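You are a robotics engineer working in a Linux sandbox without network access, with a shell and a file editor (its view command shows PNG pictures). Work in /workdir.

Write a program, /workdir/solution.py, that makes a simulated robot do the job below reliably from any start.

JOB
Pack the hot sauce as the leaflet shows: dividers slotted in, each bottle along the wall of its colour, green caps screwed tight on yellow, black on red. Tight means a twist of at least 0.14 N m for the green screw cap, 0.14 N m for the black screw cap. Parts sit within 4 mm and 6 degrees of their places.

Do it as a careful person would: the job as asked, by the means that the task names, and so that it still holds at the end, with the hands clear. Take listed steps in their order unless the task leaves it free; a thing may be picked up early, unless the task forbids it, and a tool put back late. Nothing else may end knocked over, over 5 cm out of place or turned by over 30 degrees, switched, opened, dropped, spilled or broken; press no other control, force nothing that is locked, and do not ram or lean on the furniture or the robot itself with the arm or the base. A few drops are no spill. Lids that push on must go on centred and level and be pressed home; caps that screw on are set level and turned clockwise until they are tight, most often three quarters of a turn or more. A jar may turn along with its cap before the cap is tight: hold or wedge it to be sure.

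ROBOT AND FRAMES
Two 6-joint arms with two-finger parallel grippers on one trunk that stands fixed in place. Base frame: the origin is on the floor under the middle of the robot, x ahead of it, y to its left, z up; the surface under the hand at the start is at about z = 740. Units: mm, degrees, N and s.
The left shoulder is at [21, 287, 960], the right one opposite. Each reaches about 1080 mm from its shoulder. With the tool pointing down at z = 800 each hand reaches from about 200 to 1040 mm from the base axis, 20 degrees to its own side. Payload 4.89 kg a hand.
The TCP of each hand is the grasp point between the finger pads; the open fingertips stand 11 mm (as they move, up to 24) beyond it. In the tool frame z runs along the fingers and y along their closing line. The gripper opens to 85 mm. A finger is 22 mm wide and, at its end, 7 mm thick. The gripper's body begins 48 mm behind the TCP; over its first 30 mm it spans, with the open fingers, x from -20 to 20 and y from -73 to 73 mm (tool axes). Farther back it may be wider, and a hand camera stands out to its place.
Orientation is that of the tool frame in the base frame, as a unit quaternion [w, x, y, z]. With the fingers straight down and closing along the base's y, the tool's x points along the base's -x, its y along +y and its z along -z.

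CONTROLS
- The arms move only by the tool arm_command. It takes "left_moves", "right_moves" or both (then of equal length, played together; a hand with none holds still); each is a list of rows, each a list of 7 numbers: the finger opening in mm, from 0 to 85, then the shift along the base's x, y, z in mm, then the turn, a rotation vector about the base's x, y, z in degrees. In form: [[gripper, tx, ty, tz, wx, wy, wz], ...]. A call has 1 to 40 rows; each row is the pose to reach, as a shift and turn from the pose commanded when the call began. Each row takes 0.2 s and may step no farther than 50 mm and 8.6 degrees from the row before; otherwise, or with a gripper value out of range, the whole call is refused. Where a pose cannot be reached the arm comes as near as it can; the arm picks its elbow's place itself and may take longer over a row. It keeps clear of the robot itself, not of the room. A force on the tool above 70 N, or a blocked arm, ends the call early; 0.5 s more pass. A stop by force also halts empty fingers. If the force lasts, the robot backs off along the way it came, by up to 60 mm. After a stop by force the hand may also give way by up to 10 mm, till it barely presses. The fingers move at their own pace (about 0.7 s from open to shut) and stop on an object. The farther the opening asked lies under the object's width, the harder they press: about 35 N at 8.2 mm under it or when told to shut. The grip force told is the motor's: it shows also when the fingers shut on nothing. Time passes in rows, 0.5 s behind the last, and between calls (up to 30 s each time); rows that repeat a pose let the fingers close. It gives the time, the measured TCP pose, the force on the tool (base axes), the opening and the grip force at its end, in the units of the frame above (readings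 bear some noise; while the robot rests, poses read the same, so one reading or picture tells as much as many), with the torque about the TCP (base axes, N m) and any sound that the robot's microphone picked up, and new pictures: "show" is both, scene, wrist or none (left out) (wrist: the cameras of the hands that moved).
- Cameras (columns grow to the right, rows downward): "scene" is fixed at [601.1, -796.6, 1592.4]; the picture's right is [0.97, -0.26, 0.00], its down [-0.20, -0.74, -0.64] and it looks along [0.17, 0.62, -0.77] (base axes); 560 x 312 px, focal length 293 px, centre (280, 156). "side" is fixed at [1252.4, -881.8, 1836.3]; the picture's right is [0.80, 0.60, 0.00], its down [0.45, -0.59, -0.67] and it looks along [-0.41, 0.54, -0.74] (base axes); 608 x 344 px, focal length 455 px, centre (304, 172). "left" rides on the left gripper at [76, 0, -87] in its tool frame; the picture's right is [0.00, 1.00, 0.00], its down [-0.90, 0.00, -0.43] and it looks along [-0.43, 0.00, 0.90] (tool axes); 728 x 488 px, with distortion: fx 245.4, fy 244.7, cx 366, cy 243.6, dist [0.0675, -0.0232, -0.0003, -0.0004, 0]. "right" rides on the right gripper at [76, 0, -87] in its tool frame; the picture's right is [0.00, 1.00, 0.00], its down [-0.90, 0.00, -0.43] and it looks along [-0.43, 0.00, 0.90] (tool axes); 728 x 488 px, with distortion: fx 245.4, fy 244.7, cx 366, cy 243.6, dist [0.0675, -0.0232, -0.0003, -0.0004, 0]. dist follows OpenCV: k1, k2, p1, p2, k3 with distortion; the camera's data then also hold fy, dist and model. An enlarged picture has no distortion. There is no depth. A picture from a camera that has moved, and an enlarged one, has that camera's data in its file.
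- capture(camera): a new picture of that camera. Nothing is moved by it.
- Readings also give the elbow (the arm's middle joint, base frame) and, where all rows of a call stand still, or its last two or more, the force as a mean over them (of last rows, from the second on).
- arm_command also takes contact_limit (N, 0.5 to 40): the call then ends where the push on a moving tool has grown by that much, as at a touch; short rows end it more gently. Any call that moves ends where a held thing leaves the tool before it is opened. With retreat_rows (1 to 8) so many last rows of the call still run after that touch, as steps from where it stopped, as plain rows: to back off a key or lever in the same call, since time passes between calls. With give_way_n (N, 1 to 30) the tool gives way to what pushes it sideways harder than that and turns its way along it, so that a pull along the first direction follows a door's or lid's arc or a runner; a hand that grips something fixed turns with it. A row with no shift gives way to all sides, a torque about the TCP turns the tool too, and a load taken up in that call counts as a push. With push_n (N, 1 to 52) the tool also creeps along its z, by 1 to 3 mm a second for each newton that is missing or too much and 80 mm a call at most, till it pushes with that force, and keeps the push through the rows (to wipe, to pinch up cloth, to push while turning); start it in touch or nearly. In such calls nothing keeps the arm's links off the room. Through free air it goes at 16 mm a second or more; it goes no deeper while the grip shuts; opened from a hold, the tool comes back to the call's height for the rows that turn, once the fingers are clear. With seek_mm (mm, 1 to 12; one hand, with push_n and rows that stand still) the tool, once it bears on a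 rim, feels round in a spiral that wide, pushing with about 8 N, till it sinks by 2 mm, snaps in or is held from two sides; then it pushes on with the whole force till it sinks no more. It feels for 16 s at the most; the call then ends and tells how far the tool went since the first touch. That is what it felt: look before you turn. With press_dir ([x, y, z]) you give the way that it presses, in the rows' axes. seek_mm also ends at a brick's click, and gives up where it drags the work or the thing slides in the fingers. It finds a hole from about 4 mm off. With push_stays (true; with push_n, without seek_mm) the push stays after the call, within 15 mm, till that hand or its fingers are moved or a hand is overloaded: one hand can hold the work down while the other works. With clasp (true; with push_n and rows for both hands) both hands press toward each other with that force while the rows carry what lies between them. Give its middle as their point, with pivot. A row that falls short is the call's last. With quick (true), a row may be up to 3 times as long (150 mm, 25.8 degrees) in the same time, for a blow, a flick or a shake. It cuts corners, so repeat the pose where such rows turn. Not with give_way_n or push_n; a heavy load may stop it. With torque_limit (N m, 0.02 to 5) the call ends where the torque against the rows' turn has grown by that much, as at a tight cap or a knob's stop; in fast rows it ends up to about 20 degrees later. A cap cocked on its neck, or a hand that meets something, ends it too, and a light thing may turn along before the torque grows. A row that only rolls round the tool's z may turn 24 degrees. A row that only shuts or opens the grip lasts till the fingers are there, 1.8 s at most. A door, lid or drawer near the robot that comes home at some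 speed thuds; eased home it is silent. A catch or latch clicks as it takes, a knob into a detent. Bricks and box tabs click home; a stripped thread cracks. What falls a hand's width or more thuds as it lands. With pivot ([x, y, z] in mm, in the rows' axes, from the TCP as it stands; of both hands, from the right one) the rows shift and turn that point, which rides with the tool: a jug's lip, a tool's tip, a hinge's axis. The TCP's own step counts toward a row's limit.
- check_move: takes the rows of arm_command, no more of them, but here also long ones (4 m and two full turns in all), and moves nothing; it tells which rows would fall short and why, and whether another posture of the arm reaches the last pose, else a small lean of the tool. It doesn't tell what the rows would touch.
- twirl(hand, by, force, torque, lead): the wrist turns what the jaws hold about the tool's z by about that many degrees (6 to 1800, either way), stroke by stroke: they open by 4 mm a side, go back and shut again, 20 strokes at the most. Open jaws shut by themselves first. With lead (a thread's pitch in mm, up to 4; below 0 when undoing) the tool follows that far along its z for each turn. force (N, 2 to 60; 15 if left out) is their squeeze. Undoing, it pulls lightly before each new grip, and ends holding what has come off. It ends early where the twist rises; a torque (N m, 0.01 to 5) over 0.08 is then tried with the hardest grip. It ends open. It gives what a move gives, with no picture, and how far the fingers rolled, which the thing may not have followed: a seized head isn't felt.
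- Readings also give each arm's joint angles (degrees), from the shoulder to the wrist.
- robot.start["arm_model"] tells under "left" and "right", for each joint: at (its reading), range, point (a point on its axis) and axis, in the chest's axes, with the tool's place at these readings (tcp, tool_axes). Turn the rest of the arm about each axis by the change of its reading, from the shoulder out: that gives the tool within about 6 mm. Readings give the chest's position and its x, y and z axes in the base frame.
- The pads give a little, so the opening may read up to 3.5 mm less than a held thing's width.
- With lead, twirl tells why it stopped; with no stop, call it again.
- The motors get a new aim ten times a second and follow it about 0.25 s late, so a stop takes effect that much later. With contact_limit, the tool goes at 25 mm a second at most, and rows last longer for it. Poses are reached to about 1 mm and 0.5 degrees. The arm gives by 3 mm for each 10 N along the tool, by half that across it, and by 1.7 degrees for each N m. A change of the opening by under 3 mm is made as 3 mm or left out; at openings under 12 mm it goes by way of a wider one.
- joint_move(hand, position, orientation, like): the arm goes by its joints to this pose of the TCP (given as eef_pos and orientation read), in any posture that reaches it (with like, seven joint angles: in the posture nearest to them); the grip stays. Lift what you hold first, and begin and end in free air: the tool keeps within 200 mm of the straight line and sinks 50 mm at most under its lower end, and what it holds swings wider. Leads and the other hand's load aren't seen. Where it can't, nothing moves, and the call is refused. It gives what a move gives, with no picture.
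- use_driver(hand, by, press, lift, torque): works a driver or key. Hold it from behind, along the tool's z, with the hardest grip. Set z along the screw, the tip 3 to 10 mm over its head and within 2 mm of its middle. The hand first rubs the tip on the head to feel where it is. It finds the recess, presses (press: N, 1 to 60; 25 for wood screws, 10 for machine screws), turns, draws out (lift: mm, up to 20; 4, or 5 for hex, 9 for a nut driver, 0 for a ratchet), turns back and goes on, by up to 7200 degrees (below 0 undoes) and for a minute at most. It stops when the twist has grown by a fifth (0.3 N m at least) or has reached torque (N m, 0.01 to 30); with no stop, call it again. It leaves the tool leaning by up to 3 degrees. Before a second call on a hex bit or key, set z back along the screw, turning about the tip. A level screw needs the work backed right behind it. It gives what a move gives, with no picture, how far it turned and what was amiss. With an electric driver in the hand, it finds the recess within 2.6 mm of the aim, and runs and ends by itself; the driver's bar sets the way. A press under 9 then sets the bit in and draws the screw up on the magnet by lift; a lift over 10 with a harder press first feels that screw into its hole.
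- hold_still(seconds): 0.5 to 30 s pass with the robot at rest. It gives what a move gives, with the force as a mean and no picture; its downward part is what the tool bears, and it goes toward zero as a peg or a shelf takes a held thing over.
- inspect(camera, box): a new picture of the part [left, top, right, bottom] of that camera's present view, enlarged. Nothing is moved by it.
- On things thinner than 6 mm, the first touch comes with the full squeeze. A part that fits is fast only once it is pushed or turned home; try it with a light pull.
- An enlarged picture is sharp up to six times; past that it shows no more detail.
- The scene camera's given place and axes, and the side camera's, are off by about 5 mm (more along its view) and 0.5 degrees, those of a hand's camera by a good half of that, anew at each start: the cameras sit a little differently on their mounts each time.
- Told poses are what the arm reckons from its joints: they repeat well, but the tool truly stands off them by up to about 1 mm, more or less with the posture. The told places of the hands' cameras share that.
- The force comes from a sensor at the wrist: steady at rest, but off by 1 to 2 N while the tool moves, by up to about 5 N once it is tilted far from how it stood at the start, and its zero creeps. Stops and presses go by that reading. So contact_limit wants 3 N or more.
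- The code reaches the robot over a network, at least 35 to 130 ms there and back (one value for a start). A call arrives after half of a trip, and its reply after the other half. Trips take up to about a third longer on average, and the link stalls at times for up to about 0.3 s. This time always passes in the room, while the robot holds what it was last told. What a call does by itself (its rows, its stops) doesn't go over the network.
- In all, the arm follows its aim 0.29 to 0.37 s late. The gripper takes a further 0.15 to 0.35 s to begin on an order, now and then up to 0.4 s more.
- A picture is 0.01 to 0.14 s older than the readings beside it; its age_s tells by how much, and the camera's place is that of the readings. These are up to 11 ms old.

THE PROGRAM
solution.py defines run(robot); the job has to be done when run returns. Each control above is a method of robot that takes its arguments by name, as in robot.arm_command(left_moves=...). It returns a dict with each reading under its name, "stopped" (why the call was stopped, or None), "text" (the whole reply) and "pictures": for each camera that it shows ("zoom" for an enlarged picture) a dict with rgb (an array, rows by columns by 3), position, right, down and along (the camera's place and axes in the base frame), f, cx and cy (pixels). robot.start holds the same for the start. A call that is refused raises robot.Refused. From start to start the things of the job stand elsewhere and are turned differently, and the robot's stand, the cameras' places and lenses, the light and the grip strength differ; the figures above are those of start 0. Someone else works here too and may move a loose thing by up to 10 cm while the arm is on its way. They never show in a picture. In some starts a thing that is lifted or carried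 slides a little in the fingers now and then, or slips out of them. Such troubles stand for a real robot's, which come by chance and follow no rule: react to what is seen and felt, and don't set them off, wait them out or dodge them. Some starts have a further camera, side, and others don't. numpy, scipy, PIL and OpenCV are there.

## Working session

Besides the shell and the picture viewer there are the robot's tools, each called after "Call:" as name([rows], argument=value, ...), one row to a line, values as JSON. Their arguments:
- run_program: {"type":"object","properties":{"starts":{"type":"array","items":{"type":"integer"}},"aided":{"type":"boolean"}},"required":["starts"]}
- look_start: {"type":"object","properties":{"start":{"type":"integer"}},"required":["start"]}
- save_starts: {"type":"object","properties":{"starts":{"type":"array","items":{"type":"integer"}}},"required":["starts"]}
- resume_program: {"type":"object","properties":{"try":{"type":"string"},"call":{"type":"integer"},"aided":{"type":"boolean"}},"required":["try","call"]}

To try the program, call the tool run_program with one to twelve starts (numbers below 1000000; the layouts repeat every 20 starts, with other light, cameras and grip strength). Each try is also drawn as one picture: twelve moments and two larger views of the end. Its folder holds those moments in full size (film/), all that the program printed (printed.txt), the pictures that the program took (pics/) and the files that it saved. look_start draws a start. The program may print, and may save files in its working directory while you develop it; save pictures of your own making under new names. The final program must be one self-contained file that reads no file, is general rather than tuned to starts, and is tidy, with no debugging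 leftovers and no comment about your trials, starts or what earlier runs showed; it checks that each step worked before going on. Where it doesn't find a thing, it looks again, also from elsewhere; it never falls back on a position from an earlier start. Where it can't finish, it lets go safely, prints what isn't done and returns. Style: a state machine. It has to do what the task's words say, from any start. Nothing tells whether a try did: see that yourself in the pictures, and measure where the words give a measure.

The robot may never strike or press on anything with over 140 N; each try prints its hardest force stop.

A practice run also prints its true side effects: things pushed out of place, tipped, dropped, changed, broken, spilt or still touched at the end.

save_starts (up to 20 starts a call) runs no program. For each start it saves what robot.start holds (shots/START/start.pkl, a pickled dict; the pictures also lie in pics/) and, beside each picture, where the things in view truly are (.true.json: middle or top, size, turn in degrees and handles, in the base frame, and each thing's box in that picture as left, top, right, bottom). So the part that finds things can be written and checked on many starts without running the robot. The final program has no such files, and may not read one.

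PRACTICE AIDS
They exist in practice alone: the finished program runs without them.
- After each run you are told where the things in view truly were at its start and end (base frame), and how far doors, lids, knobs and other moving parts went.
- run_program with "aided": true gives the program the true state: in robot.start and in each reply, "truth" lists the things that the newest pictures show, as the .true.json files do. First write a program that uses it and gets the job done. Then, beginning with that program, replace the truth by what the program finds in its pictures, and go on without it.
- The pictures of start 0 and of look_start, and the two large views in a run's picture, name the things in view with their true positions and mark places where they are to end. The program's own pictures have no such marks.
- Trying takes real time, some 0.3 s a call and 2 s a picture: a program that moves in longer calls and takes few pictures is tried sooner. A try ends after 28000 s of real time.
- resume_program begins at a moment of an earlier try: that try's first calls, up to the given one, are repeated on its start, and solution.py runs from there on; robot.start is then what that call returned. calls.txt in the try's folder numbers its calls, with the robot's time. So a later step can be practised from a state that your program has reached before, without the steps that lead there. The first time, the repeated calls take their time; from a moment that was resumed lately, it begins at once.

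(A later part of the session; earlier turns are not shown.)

```bash
cd /workdir && sed -n 1,270p src/e_job.py
```

```text
# ---------------------------------------------------------------- the job

SURVEY_HEIGHT = 1130.0
TIGHT = 0.2
LAST_ROLL = 160.0
CUE = {"green": GREEN, "black": DARK}


class Seat:
    """The place of one part, in the carton's frame."""

    def __init__(self, kind, sort, x, y, yaw=0):
        height = {"divider": DIVIDER_HEIGHT / 2, "bottle": BOTTLE_HEIGHT / 2, "cap": BOTTLE_HEIGHT - 5}[kind]
        self.kind, self.sort, self.filled = kind, sort, False
        self.local = Pose((x, y, CARTON_FLOOR - CARTON[2] / 2 + height), yawed(yaw))

    def __str__(self):
        return f"{self.sort} {self.kind}"


def leaflet():
    """The seats in the order in which the leaflet fills them."""
    cells = [(colour, k * CELL, side * CELL / 2) for colour, side in (("red", 1), ("yellow", -1)) for k in (-1, 0, 1)]
    return ([Seat("divider", "long", 0, 0)] + [Seat("divider", "short", k * CELL / 2, 0, 90) for k in (-1, 1)]
            + [Seat("bottle", colour, x, y) for colour, x, y in cells]
            + [Seat("cap", CAP_FOR[colour], x, y) for colour, x, y in cells])


class Grip:
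    """A way to hold a thing: at a height on its axis, the tool leaning about the closing line.

    back is how far the TCP stays behind that point; width is the opening that the thing leaves.
    """

    def __init__(self, height, lean, back, opening, width):
        self.hold = (Pose(UP * height, turn((0, lean, 0))) * Pose(UP * back, DOWN)).inverse()
        self.lean, self.opening, self.width = lean, opening, width


def grips_for(thing):
    if thing.kind == "divider":
        return [Grip(22, lean, 14, 22, 2.8) for lean in (0, 15, -15)]
    if thing.kind == "bottle":
        return [Grip(62, lean, 15.7, 45, 21.8) for lean in (0, 12, -12, 24, -24)]
    return [Grip(0, lean, back, 45, 29.4) for lean, back in ((0, 18), (15, 20.3), (-15, 20.3), (30, 23), (-30, 23))]


def spins(thing):
    """The turns about its own axis that leave a thing as it is."""
    return [Pose((0, 0, 0), yawed(angle)) for angle in range(0, 360, 180 if thing.kind == "divider" else 15)]


class Transfer:
    """How one thing is taken and where it is brought: to a seat, or to a goal on the table."""

    def __init__(self, thing, arm, grip, pick_spin, seat, goal, goal_spin):
        self.thing, self.arm, self.grip, self.pick_spin = thing, arm, grip, pick_spin
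        self.seat, self.goal, self.goal_spin = seat, goal, goal_spin
        self.hold = grip.hold

    @property
    def pick(self):
        return self.thing.pose * self.pick_spin * self.hold.inverse()

    def tool_for(self, goal):
        return goal * self.goal_spin * self.hold.inverse()


def hover_lift(thing, tool):
    """How far above a grasp the fingertips are well clear of the thing."""
    return thing.hull[:, 2].max() - tool(lattice((-11, 11), [0], [FINGERTIP]))[:, 2].min() + 14


class Job:
    """The state machine: each state does one step and returns the next state."""

    def __init__(self, robot):
        self.robot = robot
        self.arms = [Arm(robot, name) for name in HANDS]
        self.seats = leaflet()
        self.table = self.carton = self.board = self.rack = self.transfer = self.chart = None
        self.things, self.doubts = [], []
        self.troubles = self.searches = 0
        self.problem = None

    def run(self):
        state = self.get_bearings
        while state:
            try:
                state = state()
            except (Trouble, self.robot.Refused) as trouble:
                self.problem = trouble
                state = None if state == self.finish else self.finish if state == self.give_up else self.recover

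    # ------------------------------------------------------------ the room as it is known

    def packed(self):
        return [Thing(seat.kind, seat.sort, self.carton * seat.local) for seat in self.seats if seat.filled]

    def obstacles(self, without=None, carton=True):
        clouds = [thing.pose(thing.skin) for thing in self.things if thing is not without]
        clouds.append(self.rack(RACK_SKIN) if self.rack else [(0, 0, 0)])
        if self.board is not None:
            clouds.append(self.board[::3])
        if carton and self.carton:
            clouds += [self.carton(CARTON_SKIN)] + [thing.pose(thing.skin) for thing in self.packed()]
        return np.vstack(clouds)

    def bottle_hulls(self):
        return [thing.hull for thing in self.things + self.packed() if thing.kind == "bottle"]

    def travel(self, arm, goal):
        for other in self.arms:
            if other is not arm and not other.loaded:
                self.park(other)
        self.go(arm, goal)

    def go(self, arm, goal):
        load = (self.transfer.thing, self.transfer.hold) if arm.loaded else ()
        clearance = Clearance(arm, self.obstacles(), max(arm.grip, arm.read("opening")), *load)
        arm.move(*clearance.route(arm.aim, goal))

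    def park(self, arm):
        rest = Pose((430, 440 * arm.side, 1080), DOWN)
        if np.linalg.norm(arm.aim.place - rest.place) > 20:
            self.go(arm, rest)

    def overview(self):
        """Pictures of the whole table; each fruitless search shifts the viewpoints."""
        shift = ((0, 0), (-60, 90), (70, -70), (-110, -110))[self.searches % 4]
        views = []
        for arm in self.arms:
            arm.set_grip(85.0)
            outer, inner = (330, 100) if arm.side > 0 else (-380, -140)
            for x, y, lean in ((520, outer, 0), (520, inner, 0), (780, inner, -12), (780, outer, -12)):
                tool = Pose((x + shift[0], y + shift[1], SURVEY_HEIGHT), turn((0, lean, 0)) @ DOWN)
                self.travel(arm, arm.within_reach(tool))
                views.append(arm.look())
        return views

    def look_at_carton(self, arm, hiders=()):
        """Follows the carton, which is loose, by its rim."""
        view = arm.look(self.carton(corners(CARTON + (14, 14, 0))[1::2]))
        pose, share = fit([view], CARTON_SHAPE, self.carton, WARM, (5, 5, 0, 0, 0, 3), (6, 3, 1.5),
                          self.bottle_hulls() + list(hiders))
        if share < 0.45:
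            raise Trouble("the carton is not where it was")
        self.carton = pose
        return view

    def measure(self, arm, thing):
        """The thing's exact pose, from close by; None if it is not there."""
        if thing.kind == "bottle":
            mouth = thing.pose * Pose(UP * BOTTLE_HEIGHT / 2)
            return find_mouth([arm.look(mouth(corners((70, 70, 1))))], thing.pose, 12)
        if thing.kind == "cap":
            view = arm.look(Pose(thing.pose.place)(corners((64, 64, 20))))
            pose, share = fit([view], CAP_SHAPE, thing.pose, CUE[thing.sort], (6, 6, 0, 0, 0, 0), (7, 3, 1.5))
        else:
            pose, share = fit([arm.look()], top_edge(thing.sort), thing.pose, PALE, (3, 3, 0, 0, 0, 1), (5, 2, 1))
        return pose if share > 0.6 else None

    # ------------------------------------------------------------ finding the parts

    def get_bearings(self):
        """Finds the carton and the leaflet, and learns how each camera sits on its hand."""
        for arm in self.arms:
            arm.move(arm.aim.at(SURVEY_HEIGHT))
        views = self.overview()
        for arm in self.arms:
            learn_tint(arm.camera, [view for view in views if view.camera is arm.camera])
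        self.board, carton = find_board(views), find_carton(views)
        if carton is None:
            self.searches += 1
            raise Trouble("the carton is not to be seen")
        self.carton = carton
        self.take_stock(views)
        for arm in reversed(self.arms):
            own = [view for view in views if view.camera is arm.camera]
            for roll, height in ((-140, 960), (-50, 990), (50, 960), (140, 990)):
                tool = arm.rolled(at_height(carton.place, height), -UP, roll)
                self.travel(arm, arm.within_reach(tool * Pose((-48, 0, 0))))
                own.append(arm.look(carton(corners(CARTON + (24, 24, 0))[1::2])))
            self.carton, share = fit(own, CARTON_SHAPE, self.carton, WARM, (10, 10, 0.3, 1, 1, 5), (10, 6, 3, 1.5),
                                     self.bottle_hulls(), [arm.camera])
            self.carton = Pose(self.carton.place, yawed(self.carton.yaw))
            if share < 0.4:
                self.carton = None
                raise Trouble("the carton's rim is not to be made out")
        self.take_stock(views)
        return self.find_dividers

    def survey(self):
        views = self.overview()
        carton, share = fit(views, CARTON_SHAPE, self.carton, WARM, (5, 5, 0, 0, 0, 3), (8, 4, 2), self.bottle_hulls())
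        self.carton = carton if share > 0.4 else find_carton(views) or self.carton
        self.take_stock(views)
        return self.find_dividers

    def take_stock(self, views):
        """Lists the loose bottles and caps that the views show."""
        hiders = [self.carton(CARTON_SHAPE)] + [thing.hull for thing in self.packed() if thing.kind == "bottle"]
        self.chart, self.things = Chart(views, hiders=hiders), []
        self.table = find_table(self.chart)
        self.rack = self.rack or next((rack for rack in find_racks(self.chart) if self.is_vacant(rack.place)), None)
        for colour in CAP_FOR:
            for _, place in find_standing_bottles(self.chart, colour):
                start = Pose(at_height(place, TABLE + BOTTLE_HEIGHT / 2))
                pose, share = fit(views, BOTTLE_BODY, start, WARM, (10, 10, 0, 0, 0, 0), (14, 8, 4), hiders)
                if share > 0.4 and self.is_vacant(pose.place):
                    self.things.append(Thing("bottle", colour, pose))
        for colour, cue in CUE.items():
            for score, place in find_caps(self.chart, colour):
                start = Pose(at_height(place, TABLE + CAP_HEIGHT / 2))
                pose, share = fit(views, CAP_SHAPE, start, cue, (8, 8, 0, 0, 0, 0), (8, 4, 3), hiders)
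                if (score > 0.3 if colour == "green" else share > 0.66) and self.is_vacant(pose.place):
                    self.things.append(Thing("cap", colour, pose))

    def is_vacant(self, place):
        """Whether this place is on the table, and nothing else is known to take it up."""
        on_table = cv2.pointPolygonTest(self.table, (float(place[0]), float(place[1])), True) > -15
        on_carton = (np.abs(self.carton.local(place))[:2] < CARTON[:2] / 2).all()
        on_board = self.board is not None and cdist([place[:2]], self.board[:, :2]).min() < 5
        taken = any(apart(place, thing.pose.place) < 25 for thing in self.things)
        return on_table and not (on_carton or on_board or taken)

    def find_dividers(self):
        """Looks closely at the rack, from two sides."""
        if self.rack and any(seat.kind == "divider" and not seat.filled for seat in self.seats):
            place = self.rack.place
            arm, views = min(self.arms, key=lambda arm: apart(arm.base, place)), []
            for yaw in (0, -90 * arm.side):
                tool = Pose(at_height(place, 950), yawed(yaw) @ DOWN) * Pose((-50, 0, 0))
                self.travel(arm, arm.within_reach(tool))
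                views.append(arm.look(self.rack(corners(RACK + (50, 50, 100))[1::2])))
            for size, pose in find_standing_dividers(views, place, [self.carton(CARTON_SHAPE)]):
                if self.is_vacant(pose.place):
                    self.things.append(Thing("divider", size, pose))
        return self.choose

    # ------------------------------------------------------------ taking a part

    def choose(self):
        """Picks the part for the leaflet's next step, and a hand and grip for it."""
        seats = [seat for seat in self.seats if not seat.filled]
        if not seats:
            return self.finish
        seats = [seat for seat in seats if str(seat) == str(seats[0])]
        things = [thing for thing in self.things if str(thing) == str(seats[0])]
        things.sort(key=lambda thing: apart(thing.pose.place, self.carton.place)
                    + 1000 * sum(apart(thing.pose.place, place) < 15 for place in self.doubts))
        for thing in things:
            seat = max(seats, key=lambda seat: apart(self.carton(seat.local.place), thing.pose.place))
            self.transfer = self.plan(thing, seat, [self.carton * seat.local]) or self.plan(
                thing, None, self.free_spots(thing, seat))
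            if self.transfer:
                return self.approach
        self.searches += 1
        raise Trouble(f"no {seats[0]} is within reach")

    def free_spots(self, thing, seat):
        """Upright poses on bare table from which one of the arms can bring the thing to its seat."""
        bare = self.chart.layer(TABLE, lambda rgb: has_colour(rgb, "grey") & (np.abs(rgb.mean(-1) - 1) < 0.45))[0]
        grid, spots = self.chart.points(TABLE + thing.size[2] / 2), []
        grid = grid[::8, ::8][self.chart.disc(bare, 60)[::8, ::8] > 0.93]
        grid = grid[cdist(grid[:, :2], self.obstacles(thing)[:, :2]).min(1) > 80]
        over_seat = Pose(at_height(self.carton(seat.local.place), 975), DOWN)
        for spot in sorted(grid, key=lambda spot: apart(spot, thing.pose.place)):
```

```bash
cd /workdir && sed -n 270,520p src/e_job.py
```

```text
        for spot in sorted(grid, key=lambda spot: apart(spot, thing.pose.place)):
            if len(spots) < 8 and all(apart(spot, other.place) > 90 for other in spots) and any(
                    min(arm.margin(over_seat), arm.margin(Pose(at_height(spot, 1000), DOWN)) - 20) > 0
                    for arm in self.arms):
                spots.append(Pose(spot))
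        return spots

    def plan(self, thing, seat, goals):
        """The least awkward transfer of the thing to one of the goals; None if there is none."""
        around_thing, around_goal = self.obstacles(thing), self.obstacles(thing, carton=not seat)
        best, least = None, np.inf
        for arm, grip in product(self.arms, grips_for(thing)):
            if seat and thing.kind == "cap" and grip.lean or abs(grip.lean) * 2 >= least:
                continue
            tool, picks, places = grip.hold.inverse(), [], []
            clearance = Clearance(arm, around_thing, grip.opening)
            for spin in spins(thing):
                pick = thing.pose * spin * tool
                picks.append((clearance.effort(pick, hover_lift(thing, pick) + 10), spin))
            pick_effort, pick_spin = min(picks, key=lambda option: option[0])
            if pick_effort >= least:
                continue
            clearance = Clearance(arm, around_goal, grip.opening)
            for goal, spin in product(goals, spins(thing)):
                effort = clearance.effort(goal * spin * tool, 80) + apart(goal.place, thing.pose.place) / 20
                places.append((effort, goal, spin))
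            place_effort, goal, goal_spin = min(places, key=lambda option: option[0], default=(np.inf, None, None))
            if (effort := pick_effort + place_effort + abs(grip.lean) * 2) < least:
                best, least = Transfer(thing, arm, grip, pick_spin, seat, goal, goal_spin), effort
        return best

    def approach(self):
        """Hovers over the part and checks that it is still there."""
        transfer = self.transfer
        arm, thing = transfer.arm, transfer.thing
        arm.set_grip(transfer.grip.opening)
        self.travel(arm, transfer.pick.moved(UP * hover_lift(thing, transfer.pick)))
        pose = self.measure(arm, thing)
        if pose is None:
            self.doubts.append(thing.pose.place)
            raise Trouble(f"the {thing} is not where it was")
        moved, thing.pose = apart(pose.place, thing.pose.place) > 5, pose
        return self.choose if moved else self.take

    def take(self):
        transfer = self.transfer
        arm, thing, pick = transfer.arm, transfer.thing, transfer.pick
        hover = pick.moved(UP * hover_lift(thing, pick))
        arm.move(hover)
        if arm.feel_down(pick, 6) and arm.pose.place[2] > pick.place[2] + 2:
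            self.doubts.append(thing.pose.place)
            raise Trouble(f"something is in the way of the {thing}")
        arm.set_grip(0.0)
        if abs(arm.read("opening") - transfer.grip.width) > 1.7:
            arm.set_grip(transfer.grip.opening)
            self.doubts.append(thing.pose.place)
            raise Trouble(f"the fingers did not shut on the {thing}")
        offset = arm.pose.local(thing.pose.place) - transfer.hold.place
        transfer.hold = transfer.hold.moved(offset * (1, 0, 1))
        arm.loaded = True
        self.things.remove(thing)
        arm.move(hover)
        if not transfer.seat:
            return self.set_down
        return self.set_on if thing.kind == "cap" else self.insert

    def look_in_hand(self):
        """Measures how the part sits in the fingers, in case it has slid."""
        transfer = self.transfer
        arm, thing = transfer.arm, transfer.thing
        shape, cue = (CAP_SHAPE, CUE[thing.sort]) if thing.kind == "cap" else (FOIL_SHAPE, COOL)
        held = arm.pose * transfer.hold
        view = arm.look(held(shape.mean(0) + corners((46, 46, 16))))
        pose, share = fit([view], shape, held, cue, (3, 3, 3, 0, 0, 0), (4, 2, 1))
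        if share > 0.6:
            transfer.hold = transfer.hold.moved((arm.pose.local(pose.place) - transfer.hold.place) * (1, 0, 1))

    # ------------------------------------------------------------ placing it

    def let_go(self, rise):
        arm, grip = self.transfer.arm, self.transfer.grip
        arm.set_grip(grip.width + 14)
        arm.rise(rise)

    def set_down(self):
        """Puts the part on the table, from where it is taken anew."""
        transfer = self.transfer
        tool = transfer.tool_for(transfer.goal)
        self.travel(transfer.arm, tool.moved(UP * 25))
        transfer.arm.feel_down(tool.moved(-UP * 3), 4)
        transfer.thing.pose = transfer.goal
        self.let_go(hover_lift(transfer.thing, tool))
        self.things.append(transfer.thing)
        return self.choose

    def insert(self):
        """Lowers a divider or a bottle into the carton, feeling for the way in."""
        transfer = self.transfer
        arm, thing, seat = transfer.arm, transfer.thing, transfer.seat
        rim = CARTON[2] - CARTON_FLOOR
        self.travel(arm, transfer.tool_for(self.carton * seat.local).moved(UP * (rim + 14)))
        if thing.kind == "bottle":
            self.look_in_hand()
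        self.look_at_carton(arm, [(arm.pose * transfer.hold)(thing.shape)])
        # The fingers that hold a short divider stop just above the long one; it drops the rest of the way.
        left_to_go = 22.5 if thing.sort == "short" else 0
        for radius, angle in [(0, 0)] + [(1.4, a) for a in range(0, 360, 90)] + [(2.6, a) for a in range(0, 360, 45)]:
            goal = self.carton * seat.local * Pose(yawed(angle)[:, 0] * radius)
            tool = transfer.tool_for(goal)
            arm.move(tool.at(arm.aim.place[2]), tool.moved(UP * (rim + 7)))
            arm.feel_down(tool.moved(UP * (left_to_go or -6)), 8)
            if arm.pose.place[2] < tool.place[2] + left_to_go + 8:
                self.let_go(60)
                return self.check_seat
            arm.move(arm.aim.at(tool.place[2] + rim + 7))
        raise Trouble(f"the {thing} does not go into its place")

    def check_seat(self):
        """Makes sure that the part is where it belongs: by touch for a divider, else by sight."""
        arm, thing, seat = self.transfer.arm, self.transfer.thing, self.transfer.seat
        thing.pose = self.carton * seat.local
        if thing.kind == "divider":
            top = Pose(thing.pose(UP * (DIVIDER_HEIGHT / 2 + FINGERTIP)), arm.aim.axes)
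            arm.set_grip(0.0)
            arm.move(top.moved(UP * 24))
            seat.filled = arm.feel_down(top.moved(-UP * 6), 6) and arm.pose.place[2] < top.place[2] + 3
            arm.rise(40)
        elif thing.kind == "bottle":
            pose = self.measure(arm, thing)
            seat.filled = pose is not None and apart(pose.place, thing.pose.place) < 8
        else:
            top = thing.pose(rings(*[(radius, CAP_HEIGHT / 2) for radius in (7, 9, 11)]))
            rgb, seen = arm.look(thing.pose(corners((64, 64, 20)))).colours(top)
            seat.filled = (has_colour(rgb, "green" if thing.sort == "green" else "grey") & seen).mean() > 0.7
        if not seat.filled:
            raise Trouble(f"the {thing} is not in its place")
        return self.choose

    def set_on(self):
        """Sets the cap level on its bottle's neck, with the wrist wound back as far as it goes."""
        transfer = self.transfer
        arm, home = transfer.arm, self.carton(transfer.seat.local.place)
        beside = arm.rolled(home + UP * 68, -UP, LAST_ROLL) * Pose((-14, 0, 0))
        self.travel(arm, arm.within_reach(arm.rolled(beside.place, -UP, LAST_ROLL)))
        self.look_in_hand()
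        expected = Pose(home - UP * (BOTTLE_HEIGHT / 2 - 5))
        view = arm.look(home + corners((64, 64, 10)))
        bottle = find_mouth([view], expected, 14, [(arm.pose * transfer.hold)(CAP_SHAPE)])
        if bottle is None or apart(bottle.place, home) > 16:
            raise Trouble("the bottle's mouth is not where it was")
        for radius, angle in [(0, 0)] + [(1.8, a) for a in range(0, 360, 60)]:
            place = at_height(bottle.place, home[2]) + yawed(angle)[:, 0] * radius
            axes = arm.rolled(place, -UP, LAST_ROLL).axes
            tool = Pose(place - axes @ transfer.hold.place, axes)
            arm.move(tool.at(arm.aim.place[2]), tool.moved(UP * 20))
            if arm.feel_down(tool.moved(-UP * 3), 5) and arm.pose.place[2] < tool.place[2] + 9:
                return self.screw
            arm.move(arm.aim.at(tool.place[2] + 20))
        raise Trouble("the cap does not sit on the neck")

    def twist(self, angle, step, **options):
        """Turns the tool clockwise about its own axis; tells whether the torque ended the turn."""
        arm = self.transfer.arm
        count = int(min(angle, arm.roll(arm.aim) + LAST_ROLL + 2) / step)
        return arm.send([(0, 0, 0, *arm.aim.axes[:, 2] * step * k) for k in range(1, count + 1)], **options)

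    def regrip(self, cap, roll):
        """Lets go of the cap, winds the wrist back and takes the cap again at this place."""
        arm, grip = self.transfer.arm, self.transfer.grip
        arm.set_grip(42.0)
        arm.rise(25)
        tool = arm.rolled(cap + UP * grip.hold.place[2], -UP, roll)
        arm.move(tool.at(arm.aim.place[2]))
        blocked = arm.feel_down(tool, 6)
        arm.set_grip(0.0)
        if blocked or abs(arm.read("opening") - grip.width) > 1.7:
            raise Trouble("the fingers did not shut on the cap")

    def screw(self):
        """Runs the cap down its thread."""
        arm, seat = self.transfer.arm, self.transfer.seat
        arm.loaded = False
        cap = at_height(arm.pose(self.transfer.hold.place), self.carton(seat.local.place)[2])
        self.twist(320, 20, push_n=10, torque_limit=0.12)
        self.regrip(cap, LAST_ROLL)
        self.twist(200, 20, push_n=10, torque_limit=0.08)
        return self.tighten

    def tighten(self):
        """Presses the bottle down and leans it into its cell, so that it cannot turn along, and twists."""
        arm, seat = self.transfer.arm, self.transfer.seat
        inward = -np.sign(seat.local.place[:2] + 0.1)
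        depth = min(9, 0.3 * arm.read("grasp_force"))
        for attempt, way in enumerate(((1, 0), (0, 1), (1, 1), (-1, 0), (0, 1), (1, 1))):
            cap = self.carton(seat.local.place)
            if attempt:
                self.regrip(cap, 60)
            lean = self.carton.axes @ unit(np.append(inward * way, 0))
            upright = Pose(at_height(cap, arm.pose.place[2]), arm.aim.axes)
            arm.press(upright.moved(12 * lean - depth * UP, 7 * np.cross(UP, lean)))
            tight = self.twist(130, 5, torque_limit=TIGHT - 0.006 * attempt)
            arm.move(arm.rolled(upright.place, -UP, arm.roll(arm.aim)), step=5)
            self.let_go(50)
            self.look_at_carton(arm)
            if tight:
                return self.check_seat
        raise Trouble("the cap does not get tight")

    # ------------------------------------------------------------ trouble, and the end

    def recover(self):
        """Frees the hands and looks at everything afresh."""
        self.troubles += 1
        print("Trouble:", self.problem)
        if self.troubles > 12:
            return self.give_up
        with suppress(Trouble):
            self.free_hands()
        return self.survey if self.carton else self.get_bearings

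    def free_hands(self):
        for arm in self.arms:
            if arm.loaded:
                arm.rise(30)
                self.go(arm, self.transfer.pick.moved(UP * 30))
                arm.feel_down(self.transfer.pick, 5)
            if arm.grip == 0:
                arm.set_grip(float(arm.read("opening")) + 14)
            if arm.aim.place[2] < 1000:
                arm.rise(60)

    def give_up(self):
        self.free_hands()
        return self.finish

    def finish(self):
        undone = [str(seat) for seat in self.seats if not seat.filled]
        print(f"Not done: {', '.join(undone)} ({self.problem})." if undone else "The hot sauce is packed.")
        for arm in self.arms:
            self.park(arm)


def run(robot):
    Job(robot).run()
```

```bash
cd /workdir && cat dev_tail.py sm.py tv.py build.sh ed.py xb.sh
```

```text
# ---- DEV ONLY
import time as _t, traceback as _tb
np.set_printoptions(suppress=True, precision=1, linewidth=200)
_LOG=open('log.txt','w')
def L(*a): print(*a,file=_LOG,flush=True)
class Proxy:
    def __init__(s,r): s.r=r; s.start=r.start; s.Refused=r.Refused; s.truth=r.start.get('truth') or []; s.n=0; s.pics=0; s.t=0
    def __getattr__(s,k):
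        f=getattr(s.r,k)
        def g(**kw):
            s.n+=1; r=f(**kw); s.t=r.get('time_s',s.t)
            if r.get('pictures'):
                s.pics+=1
                if r.get('truth') is not None: s.truth=r['truth']
            if 'heard' in r['text']: L('   heard',[l for l in r['text'].split('\n') if 'heard' in l])
            return r
        return g
def TN(name,p):
    T=[t for t in PX.truth if name in t['name']]
    return min(T,key=lambda t:np.linalg.norm(np.array(t['centre'])-p)) if T else None
def ERR(name,pose):
    t=TN(name,pose.place)
    return '' if t is None else f"err {pose.place-t['centre']} yaw {wrap(pose.yaw-t['yaw'],180):.1f} ttilt {t['tilt']}"
def hook(cls,name,after,before=None):
    f=getattr(cls,name) if not isinstance(cls,dict) else cls[name]
    def g(*a,**k):
        if before: before(*a,**k)
        r=f(*a,**k)
        if after: after(r,*a,**k)
        return r
    g.__name__=name
    if isinstance(cls,dict): cls[name]=g
    else: setattr(cls,name,g)
LAST={}
hook(globals(),'fit',lambda r,*a,**k:LAST.update(q=round(float(r[1]),2)))
def _st(n):
    hook(Job,n,None,lambda j:LAST.update(state=n) or L(f'[{PX.n} t{PX.t:.0f} p{PX.pics} cpu{_t.process_time():.0f}] {n}',j.problem if n=='recover' else ''))
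for n in 'get_bearings survey find_dividers choose approach take set_down insert check_seat set_on screw tighten recover give_up finish'.split(): _st(n)
def _things(r,j,*a):
    L('   carton',j.carton.place,round(j.carton.yaw,1),'things',[f'{t} {t.pose.place.round()} {t.pose.tilt:.0f}' for t in j.things])
hook(Job,'find_dividers',_things)
def _plan(r,j):
    t=j.transfer
    if r.__name__=='approach': L('   plan',t.thing,t.thing.pose.place,t.arm.name,'lean',t.grip.lean,'roll %.0f'%t.arm.roll(t.pick),'->',t.seat.local.place if t.seat else ('spot',t.goal.place))
hook(Job,'choose',_plan)
hook(Job,'measure',lambda r,j,arm,th:L('   measure',th,LAST['q'],None if r is None else (r.place-th.pose.place,ERR(th.kind,r))))
hook(Job,'look_at_carton',lambda r,j,*a:L('   carton',LAST['q'],ERR('carton',j.carton)))
hook(Job,'look_in_hand',lambda r,j:L('   inhand',LAST['q'],j.transfer.hold.place-j.transfer.grip.hold.place,ERR(j.transfer.thing.kind,j.transfer.arm.pose*j.transfer.hold)))
hook(Arm,'feel_down',lambda r,a,g,f:L('   feel',r,'at',a.pose.place,'above goal %.1f'%(a.pose.place[2]-g.place[2])))
hook(Job,'twist',lambda r,j,*a,**k:L('   twist',a,k,'-> %.0f'%(LAST['roll']-j.transfer.arm.roll(j.transfer.arm.pose)),r,'z %.1f'%j.transfer.arm.pose.place[2],'F',j.transfer.arm.read('force'),'Tz %.3f'%j.transfer.arm.read('torque')[2]),lambda j,*a,**k:LAST.update(roll=j.transfer.arm.roll(j.transfer.arm.pose)))
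hook(Arm,'press',lambda r,a,g:L('   press F',a.read('force'),'at',a.pose.place,'Tz %.3f'%a.read('torque')[2]))
def evaluate():
    T=PX.r.capture(camera='scene').get('truth')
    if not T: return
    c=[t for t in T if 'carton' in t['name']][0]; C=Pose(c['centre'],yawed(c['yaw'])); o=[]; bad=0
    for s in leaflet():
        K=[t for t in T if s.sort in t['name'] and s.kind in t['name']]
        if not K: o.append('?'); continue
        t=min(K,key=lambda t:np.linalg.norm(C.local(t['centre'])-s.local.place)); e=C.local(t['centre'])-s.local.place
        o.append('%.1f,%.1f,%.1f'%tuple(e)+(' t%d'%t['tilt'] if t['tilt'] else '')); bad+=np.linalg.norm(e)>3.5
    L('EVAL bad',bad,'|'.join(o))
import pickle as _pk
META={}
def _look(v,arm,*a):
    META[PX.n]=dict(hand=arm.name,opening=v.opening,tool=(arm.pose.place,arm.pose.axes),mount=arm.camera.mount.copy(),truth=PX.truth,state=LAST.get('state'),
        carton=None if JOB.carton is None else (JOB.carton.place,JOB.carton.axes))
    L('   pic',PX.n,arm.name,arm.pose.place.round()) if LAST.get('state') not in('get_bearings','survey') else None
hook(Arm,'look',_look)
def run(robot):
    global PX,JOB
    PX=Proxy(robot); JOB=j=Job(PX)
    try: j.run()
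    except Exception: L(_tb.format_exc()); print('CRASH',_tb.format_exc()[-600:])
    evaluate()
    _pk.dump((META,{a.name:(a.camera.mount,a.camera.tint) for a in j.arms}),open('meta.pkl','wb'))
    L(f'end calls {PX.n} t {PX.t} pics {PX.pics}')
import sys,glob,re,numpy as np
for d in sorted([d for a in sys.argv[1:] for d in glob.glob(f'runs/{a}*')],key=lambda d:(d[5:8],int(d.split('start')[1].split('_')[0]))):
    try: Ls=open(d+'/log.txt').read().split('\n')
    except FileNotFoundError: print(d,'no log'); continue
    out=[];plan=''
    for i,l in enumerate(Ls):
        if l.startswith('   plan'): plan=' '.join(l.split()[1:3])
        if '] recover' in l: out.append(f"#{l.split()[0][1:]} {plan}: {l.split('recover')[1].strip()[:60]}")
        if 'Traceback' in l: out.append('CRASH')
    tw=[re.search(r'-> (-?\d+) (\w+)',l).groups() for l in Ls if l.startswith('   twist') and ', 5)' in l]
    nf=sum(l.startswith('   feel') for l in Ls)
    print(d[5:],Ls[-2][4:],'feels',nf,'tight',' '.join(a+('' if b=='True' else '!') for a,b in tw)); 
    out=[l[:330] for l in Ls if l.startswith('EVAL') and (len(sys.argv)>2 and sys.argv[-1]=='v' or 'bad 0' not in l)]+out
    for o in out[:7]: print('     ',o)
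import sys,time
from ds import *
def src(*names): return ''.join(open(f'/workdir/src/{n}').read() for n in names)
exec(compile(src('a_base.py','b_see.py','c_find.py'),'vis','exec'))
def mkviews(its,cams): return [View(it['pic'],cams[it['hand']],it['last'][it['hand']+'_opening']) for it in its]
def tints(s):
    cams={h:Camera() for h in HANDS}
    G=lattice(np.arange(500,900,8),np.arange(-500,450,8),[740])
    V=mkviews(items(s,'survey'),cams); T={h:[] for h in HANDS}
    for v,it in zip(V,items(s,'survey')):
        c,ok=v.colours(G); T[it['hand']].append(c[ok])
    for h in HANDS: cams[h].tint=np.median(np.vstack(T[h]),0)
    return cams
def tpose(T): return Pose(T['centre'],yawed(T['yaw']))
def tnear(L,name,p=None):
    L=[t for t in L if name in t['name']]
    return min(L,key=lambda t:0 if p is None else np.linalg.norm(np.array(t['centre'][:len(p)])-p)) if L else None
def toolpose(it):
    h=it['hand'];q=it['last'][h+'_orientation']; return Pose(it['last'][h+'_eef_pos'],Rotation.from_quat([*q[1:],q[0]]).as_matrix())
def draw(v,outl=None,pose=None,shape=None,img=None,col=(0,255,255)):
    if img is None: img=np.ascontiguousarray(v.raw[:,:,::-1]).copy()
    if outl is not None and len(outl.own):
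        m=np.abs(outl.misses(pose))
        for p,e,c in zip(outl.found,m,outl.clear): cv2.circle(img,(int(p[0]*16),int(p[1]*16)),24,(255,0,0) if not c else (0,255,0) if e<0.6 else (255,0,255),-1,cv2.LINE_AA,4)
    if shape is not None:
        h=cv2.convexHull(np.float32(v.pixels(pose(shape))))
        cv2.polylines(img,[np.int32(h*16)],True,col,1,cv2.LINE_AA,4)
    return img
def sheet(ims,cols,f='v/a.png',sc=1):
    ims=[cv2.resize(i,None,fx=sc,fy=sc,interpolation=cv2.INTER_AREA) for i in ims]
    h=max(i.shape[0] for i in ims); w=max(i.shape[1] for i in ims); W=np.zeros((h*((len(ims)+cols-1)//cols),w*cols,3),np.uint8)
    for k,i in enumerate(ims): W[k//cols*h:k//cols*h+i.shape[0],k%cols*w:k%cols*w+i.shape[1]]=i if i.ndim==3 else i[...,None]
    cv2.imwrite(f,W)
def loadcal(s):
    c=pickle.load(open('/workdir/calib.pkl','rb'))[s]; cams={h:Camera() for h in HANDS}
    cams['left'].mount,cams['right'].mount,cams['left'].tint,cams['right'].tint=c; return cams
def alltruth(s): return list({(t['name'],tuple(t['centre'])):t for it in items(s,'survey') for t in it['truth']}.values())
def OL(v,shape,pose,cue,reach=1.5,hiders=()): return Outline(v,v.beside(hiders),shape,pose,cue,reach)

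import json
class Run:
    def __init__(s,name):
        s.d=sorted(glob.glob(f'/workdir/runs/{name}*'))[-1]; s.meta,c=pickle.load(open(s.d+'/meta.pkl','rb')); s.cams={h:Camera() for h in c}
        for h in c: s.cams[h].mount,s.cams[h].tint=c[h]
    def view(s,n):
        f=sorted([f for f in glob.glob(f'{s.d}/pics/*.png') if '/000_' not in f],key=lambda f:int(os.path.basename(f).split('_')[0]))[list(s.meta).index(n)]; p=json.load(open(f[:-4]+'.json')); p['rgb']=cv2.imread(f)[:,:,::-1].copy(); m=s.meta[n]
        return View(p,s.cams[m['hand']],m['opening'])
    def tool(s,n): return Pose(*s.meta[n]['tool'])
    def carton(s,n): return Pose(*s.meta[n]['carton'])
    def nums(s,state): return [n for n,m in s.meta.items() if m['state']==state]
#!/bin/bash
cd /workdir; cat src/[a-z]_*.py > solution.py; for f in "$@"; do cat $f >> solution.py; done; python3 -c "import ast;ast.parse(open('solution.py').read())" && wc -l solution.py
def sub(p,a,b,n=1):
    p='/workdir/'+p; s=open(p).read(); assert s.count(a)>=1,(p,a); assert n==0 or s.count(a)==1,('many',p,a); open(p,'w').write(s.replace(a,b))
def between(p,a,b,new):
    p='/workdir/'+p; s=open(p).read(); i=s.index(a); j=s.index(b,i+1) if b else len(s); open(p,'w').write(s[:i]+new+s[j:])
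#!/bin/bash
cd /workdir; cat src/[a-z]_*.py $1 > solution.py; echo "$2" >> solution.py
```

```bash
cd /workdir && python3 sm.py 021 v; ls runs/ | tail -8; ls runs/021_start8; grep -n -B6 -A3 "recover" runs/021_start11/log.txt | head -40 | cut -c1-260
```

```text
021_start5 calls 406 t 665.6 pics 141 feels 20 tight 
      EVAL bad 7 -0.4,0.9,0.0|1.0,1.5,0.0|-0.8,0.7,0.0|-1.0,2.4,0.0|0.4,1.8,0.0|-0.1,0.5,0.0|1.2,2.2,0.0|49.5,0.9,0.0|-1.5,0.9,0.0|59.0,203.9,-134.0|120.1,-147.2,-134.0|69.1,-147.2,-134.0|-42.8,-163.1,-134.0|-93.8,-163.1,-134.0|177.1,-89.5,-134.0
      #167 yellow bottle: the part slipped out of the fingers
      #205 yellow bottle: no yellow bottle is within reach
      #225 yellow bottle: no yellow bottle is within reach
      #243 yellow bottle: no yellow bottle is within reach
      #261 yellow bottle: no yellow bottle is within reach
      #279 yellow bottle: no yellow bottle is within reach
021_start7 calls 382 t 749.2 pics 79 feels 40 tight 44 35 55 114! 17 44 40
      EVAL bad 0 0.5,1.3,0.0|0.9,0.7,0.0|0.5,1.1,0.0|0.7,1.8,0.0|-0.7,-0.4,0.0|-1.1,-0.0,0.0|1.6,1.3,0.0|0.2,1.3,0.0|-1.5,2.2,0.0|0.7,1.8,0.0|-0.7,-0.4,0.0|-1.1,-0.0,0.0|1.6,1.3,0.0|0.2,1.3,0.0|-1.5,2.2,0.0
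021_start8 calls 374 t 656.1 pics 132 feels 15 tight 
      EVAL bad 10 0.0,0.0,0.0|0.7,0.0,0.0|0.1,0.6,0.0|51.7,-1.4,0.0|0.7,-1.4,0.0|0.3,0.5,0.0|268.6,-92.2,-7.0|217.6,-92.2,-7.0|166.6,-92.2,-7.0|-128.6,-66.6,-134.0|-179.6,-66.6,-134.0|-230.6,-66.6,-134.0|199.9,-74.1,-134.0|148.9,-74.1,-134.0|97.9,-74.1,-134.0
      #69 short divider: the part slipped out of the fingers
      #171 red bottle: the part slipped out of the fingers
      #193 red bottle: no red bottle is within reach
      #211 red bottle: no red bottle is within reach
      #229 red bottle: no red bottle is within reach
      #247 red bottle: no red bottle is within reach
021_start11 calls 532 t 962.3 pics 145 feels 41 tight 
      EVAL bad 9 -0.3,1.0,0.0|-0.5,-0.2,0.0|0.2,1.1,0.0|-0.1,0.4,0.0|0.8,0.7,0.0|0.5,1.7,0.0|-115.6,290.9,-7.0|153.2,271.2,-7.0|102.2,271.2,-7.0|-85.9,60.1,-134.0|-136.9,60.1,-134.0|-187.9,60.1,-134.0|245.3,-28.0,-134.0|194.3,-28.0,-134.0|143.3,-28.0,-134.0
      #152 yellow bottle: there is no clear way for the hand
      #185 yellow bottle: there is no clear way for the hand
      #216 yellow bottle: there is no clear way for the hand
      #247 yellow bottle: there is no clear way for the hand
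      #278 yellow bottle: there is no clear way for the hand
      #309 yellow bottle: there is no clear way for the hand
017_start7
018_start1
019_start7
020_start1
021_start11
021_start5
021_start7
021_start8
calls.txt
film
film.png
log.txt
meta.pkl
pics
printed.txt
solution.py
95-[145 t272 p36 cpu18] approach 
96-   pic 148 right [ 587. -245.  918.]
97-   measure yellow bottle 1.0 (array([-2. ,  0.5, -0. ]), 'err [-1.  -0.8 -0. ] yaw -34.0 ttilt 0')
98-[148 t276 p37 cpu18] take 
99-   feel False at [ 584.5 -244.1  887.6] above goal -0.1
100-[152 t282 p37 cpu18] insert 
101:[152 t282 p37 cpu22] recover there is no clear way for the hand
102-   feel False at [ 584.  -244.4  888. ] above goal 0.3
103-[158 t296 p37 cpu22] survey 
104-[178 t324 p45 cpu27] find_dividers 
--
108-[178 t324 p45 cpu27] approach 
109-   pic 181 right [ 586. -245.  918.]
110-   measure yellow bottle 1.0 (array([-1.8,  0.4, -0. ]), 'err [-1.4 -0.2 -0. ] yaw -34.0 ttilt 0')
111-[181 t334 p46 cpu27] take 
112-   feel False at [ 584.6 -244.3  887.8] above goal 0.1
113-[185 t340 p46 cpu27] insert 
114:[185 t340 p46 cpu31] recover there is no clear way for the hand
115-   feel False at [ 584.7 -244.5  888.3] above goal 0.4
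116-[190 t352 p46 cpu31] survey 
117-[209 t379 p54 cpu36] find_dividers 
--
121-[209 t379 p54 cpu36] approach 
122-   pic 212 right [ 587. -245.  918.]
123-   measure yellow bottle 1.0 (array([-1.7,  0.3, -0. ]), 'err [-1.2 -0.3 -0. ] yaw -34.0 ttilt 0')
124-[212 t388 p55 cpu36] take 
125-   feel False at [ 584.9 -244.2  887.5] above goal -0.2
126-[216 t395 p55 cpu36] insert 
127:[216 t395 p55 cpu40] recover there is no clear way for the hand
128-   feel False at [ 584.6 -244.3  887.6] above goal 0.1
129-[221 t407 p55 cpu40] survey 
130-[240 t434 p63 cpu45] find_dividers 
--
134-[240 t434 p63 cpu45] approach 
135-   pic 243 right [ 585. -246.  918.]
136-   measure yellow bottle 1.0 (array([-1.4,  0.4, -0. ]), 'err [-1.3 -0.5 -0. ] yaw -34.0 ttilt 0')
137-[243 t443 p64 cpu45] take 
138-   feel False at [ 584.7 -244.7  888.5] above goal 0.8
139-[247 t450 p64 cpu45] insert 
140:[247 t450 p64 cpu49] recover there is no clear way for the hand
```

```bash
cd /workdir && sed -n 1,8p runs/021_start11/log.txt | cut -c1-700; grep -n "plan" runs/021_start11/log.txt | head -9; ls runs/021_start11/film
```

```text
[0 t0 p0 cpu0] get_bearings 
[40 t79 p16 cpu14] find_dividers 
   pic 42 left [863. 195. 950.]
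   pic 44 left [812. 144. 950.]
   carton [799.  -50.3 777.1] 164.3 things ['red bottle [ 547. -404.  810.] 0', 'red bottle [ 984. -461.  810.] 0', 'red bottle [ 684. -438.  810.] 0', 'yellow bottle [ 637. -340.  810.] 0', 'yellow bottle [ 887. -353.  810.] 0', 'yellow bottle [ 587. -244.  810.] 0', 'green cap [627.  55. 748.] 0', 'green cap [642. 282. 748.] 0', 'green cap [ 568. -477.  748.] 0', 'black cap [571.  71. 748.] 0', 'black cap [ 906. -172.  748.] 0', 'black cap [973. 149. 748.] 0', 'short divider [815. 200. 777.] 0', 'long divider [857. 200. 777.] 0', 'short divider [773. 200. 776.] 0']
[44 t91 p18 cpu16] choose 
   plan long divider [857.  199.9 776.7] left lean 0 roll -84 -> [0. 0. 2.]
[44 t91 p18 cpu16] approach 
7:   plan long divider [857.  199.9 776.7] left lean 0 roll -84 -> [0. 0. 2.]
20:   plan short divider [815.2 199.8 777.4] left lean 0 roll -83 -> [-25.5   0.    2. ]
33:   plan short divider [773.4 199.9 775.9] left lean 0 roll -83 -> [25.5  0.   2. ]
46:   plan red bottle [ 683.9 -437.7  810. ] right lean 0 roll -1 -> [-51.   25.5  40. ]
62:   plan red bottle [ 547.  -404.3  810. ] right lean 0 roll -1 -> [ 0.  25.5 40. ]
78:   plan red bottle [ 983.6 -461.2  810. ] right lean -12 roll 11 -> [51.  25.5 40. ]
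94:   plan yellow bottle [ 587.1 -244.3  810. ] right lean 0 roll -4 -> [-51.  -25.5  40. ]
107:   plan yellow bottle [ 586.4 -244.6  810. ] right lean 0 roll -4 -> [-51.  -25.5  40. ]
120:   plan yellow bottle [ 586.5 -244.6  810. ] right lean 0 roll -4 -> [-51.  -25.5  40. ]
00_0s.png
01_48s.png
02_79s.png
03_122s.png
04_176s.png
05_248s.png
06_310s.png
07_434s.png
08_606s.png
09_798s.png
10_890s.png
11_962s.png
```

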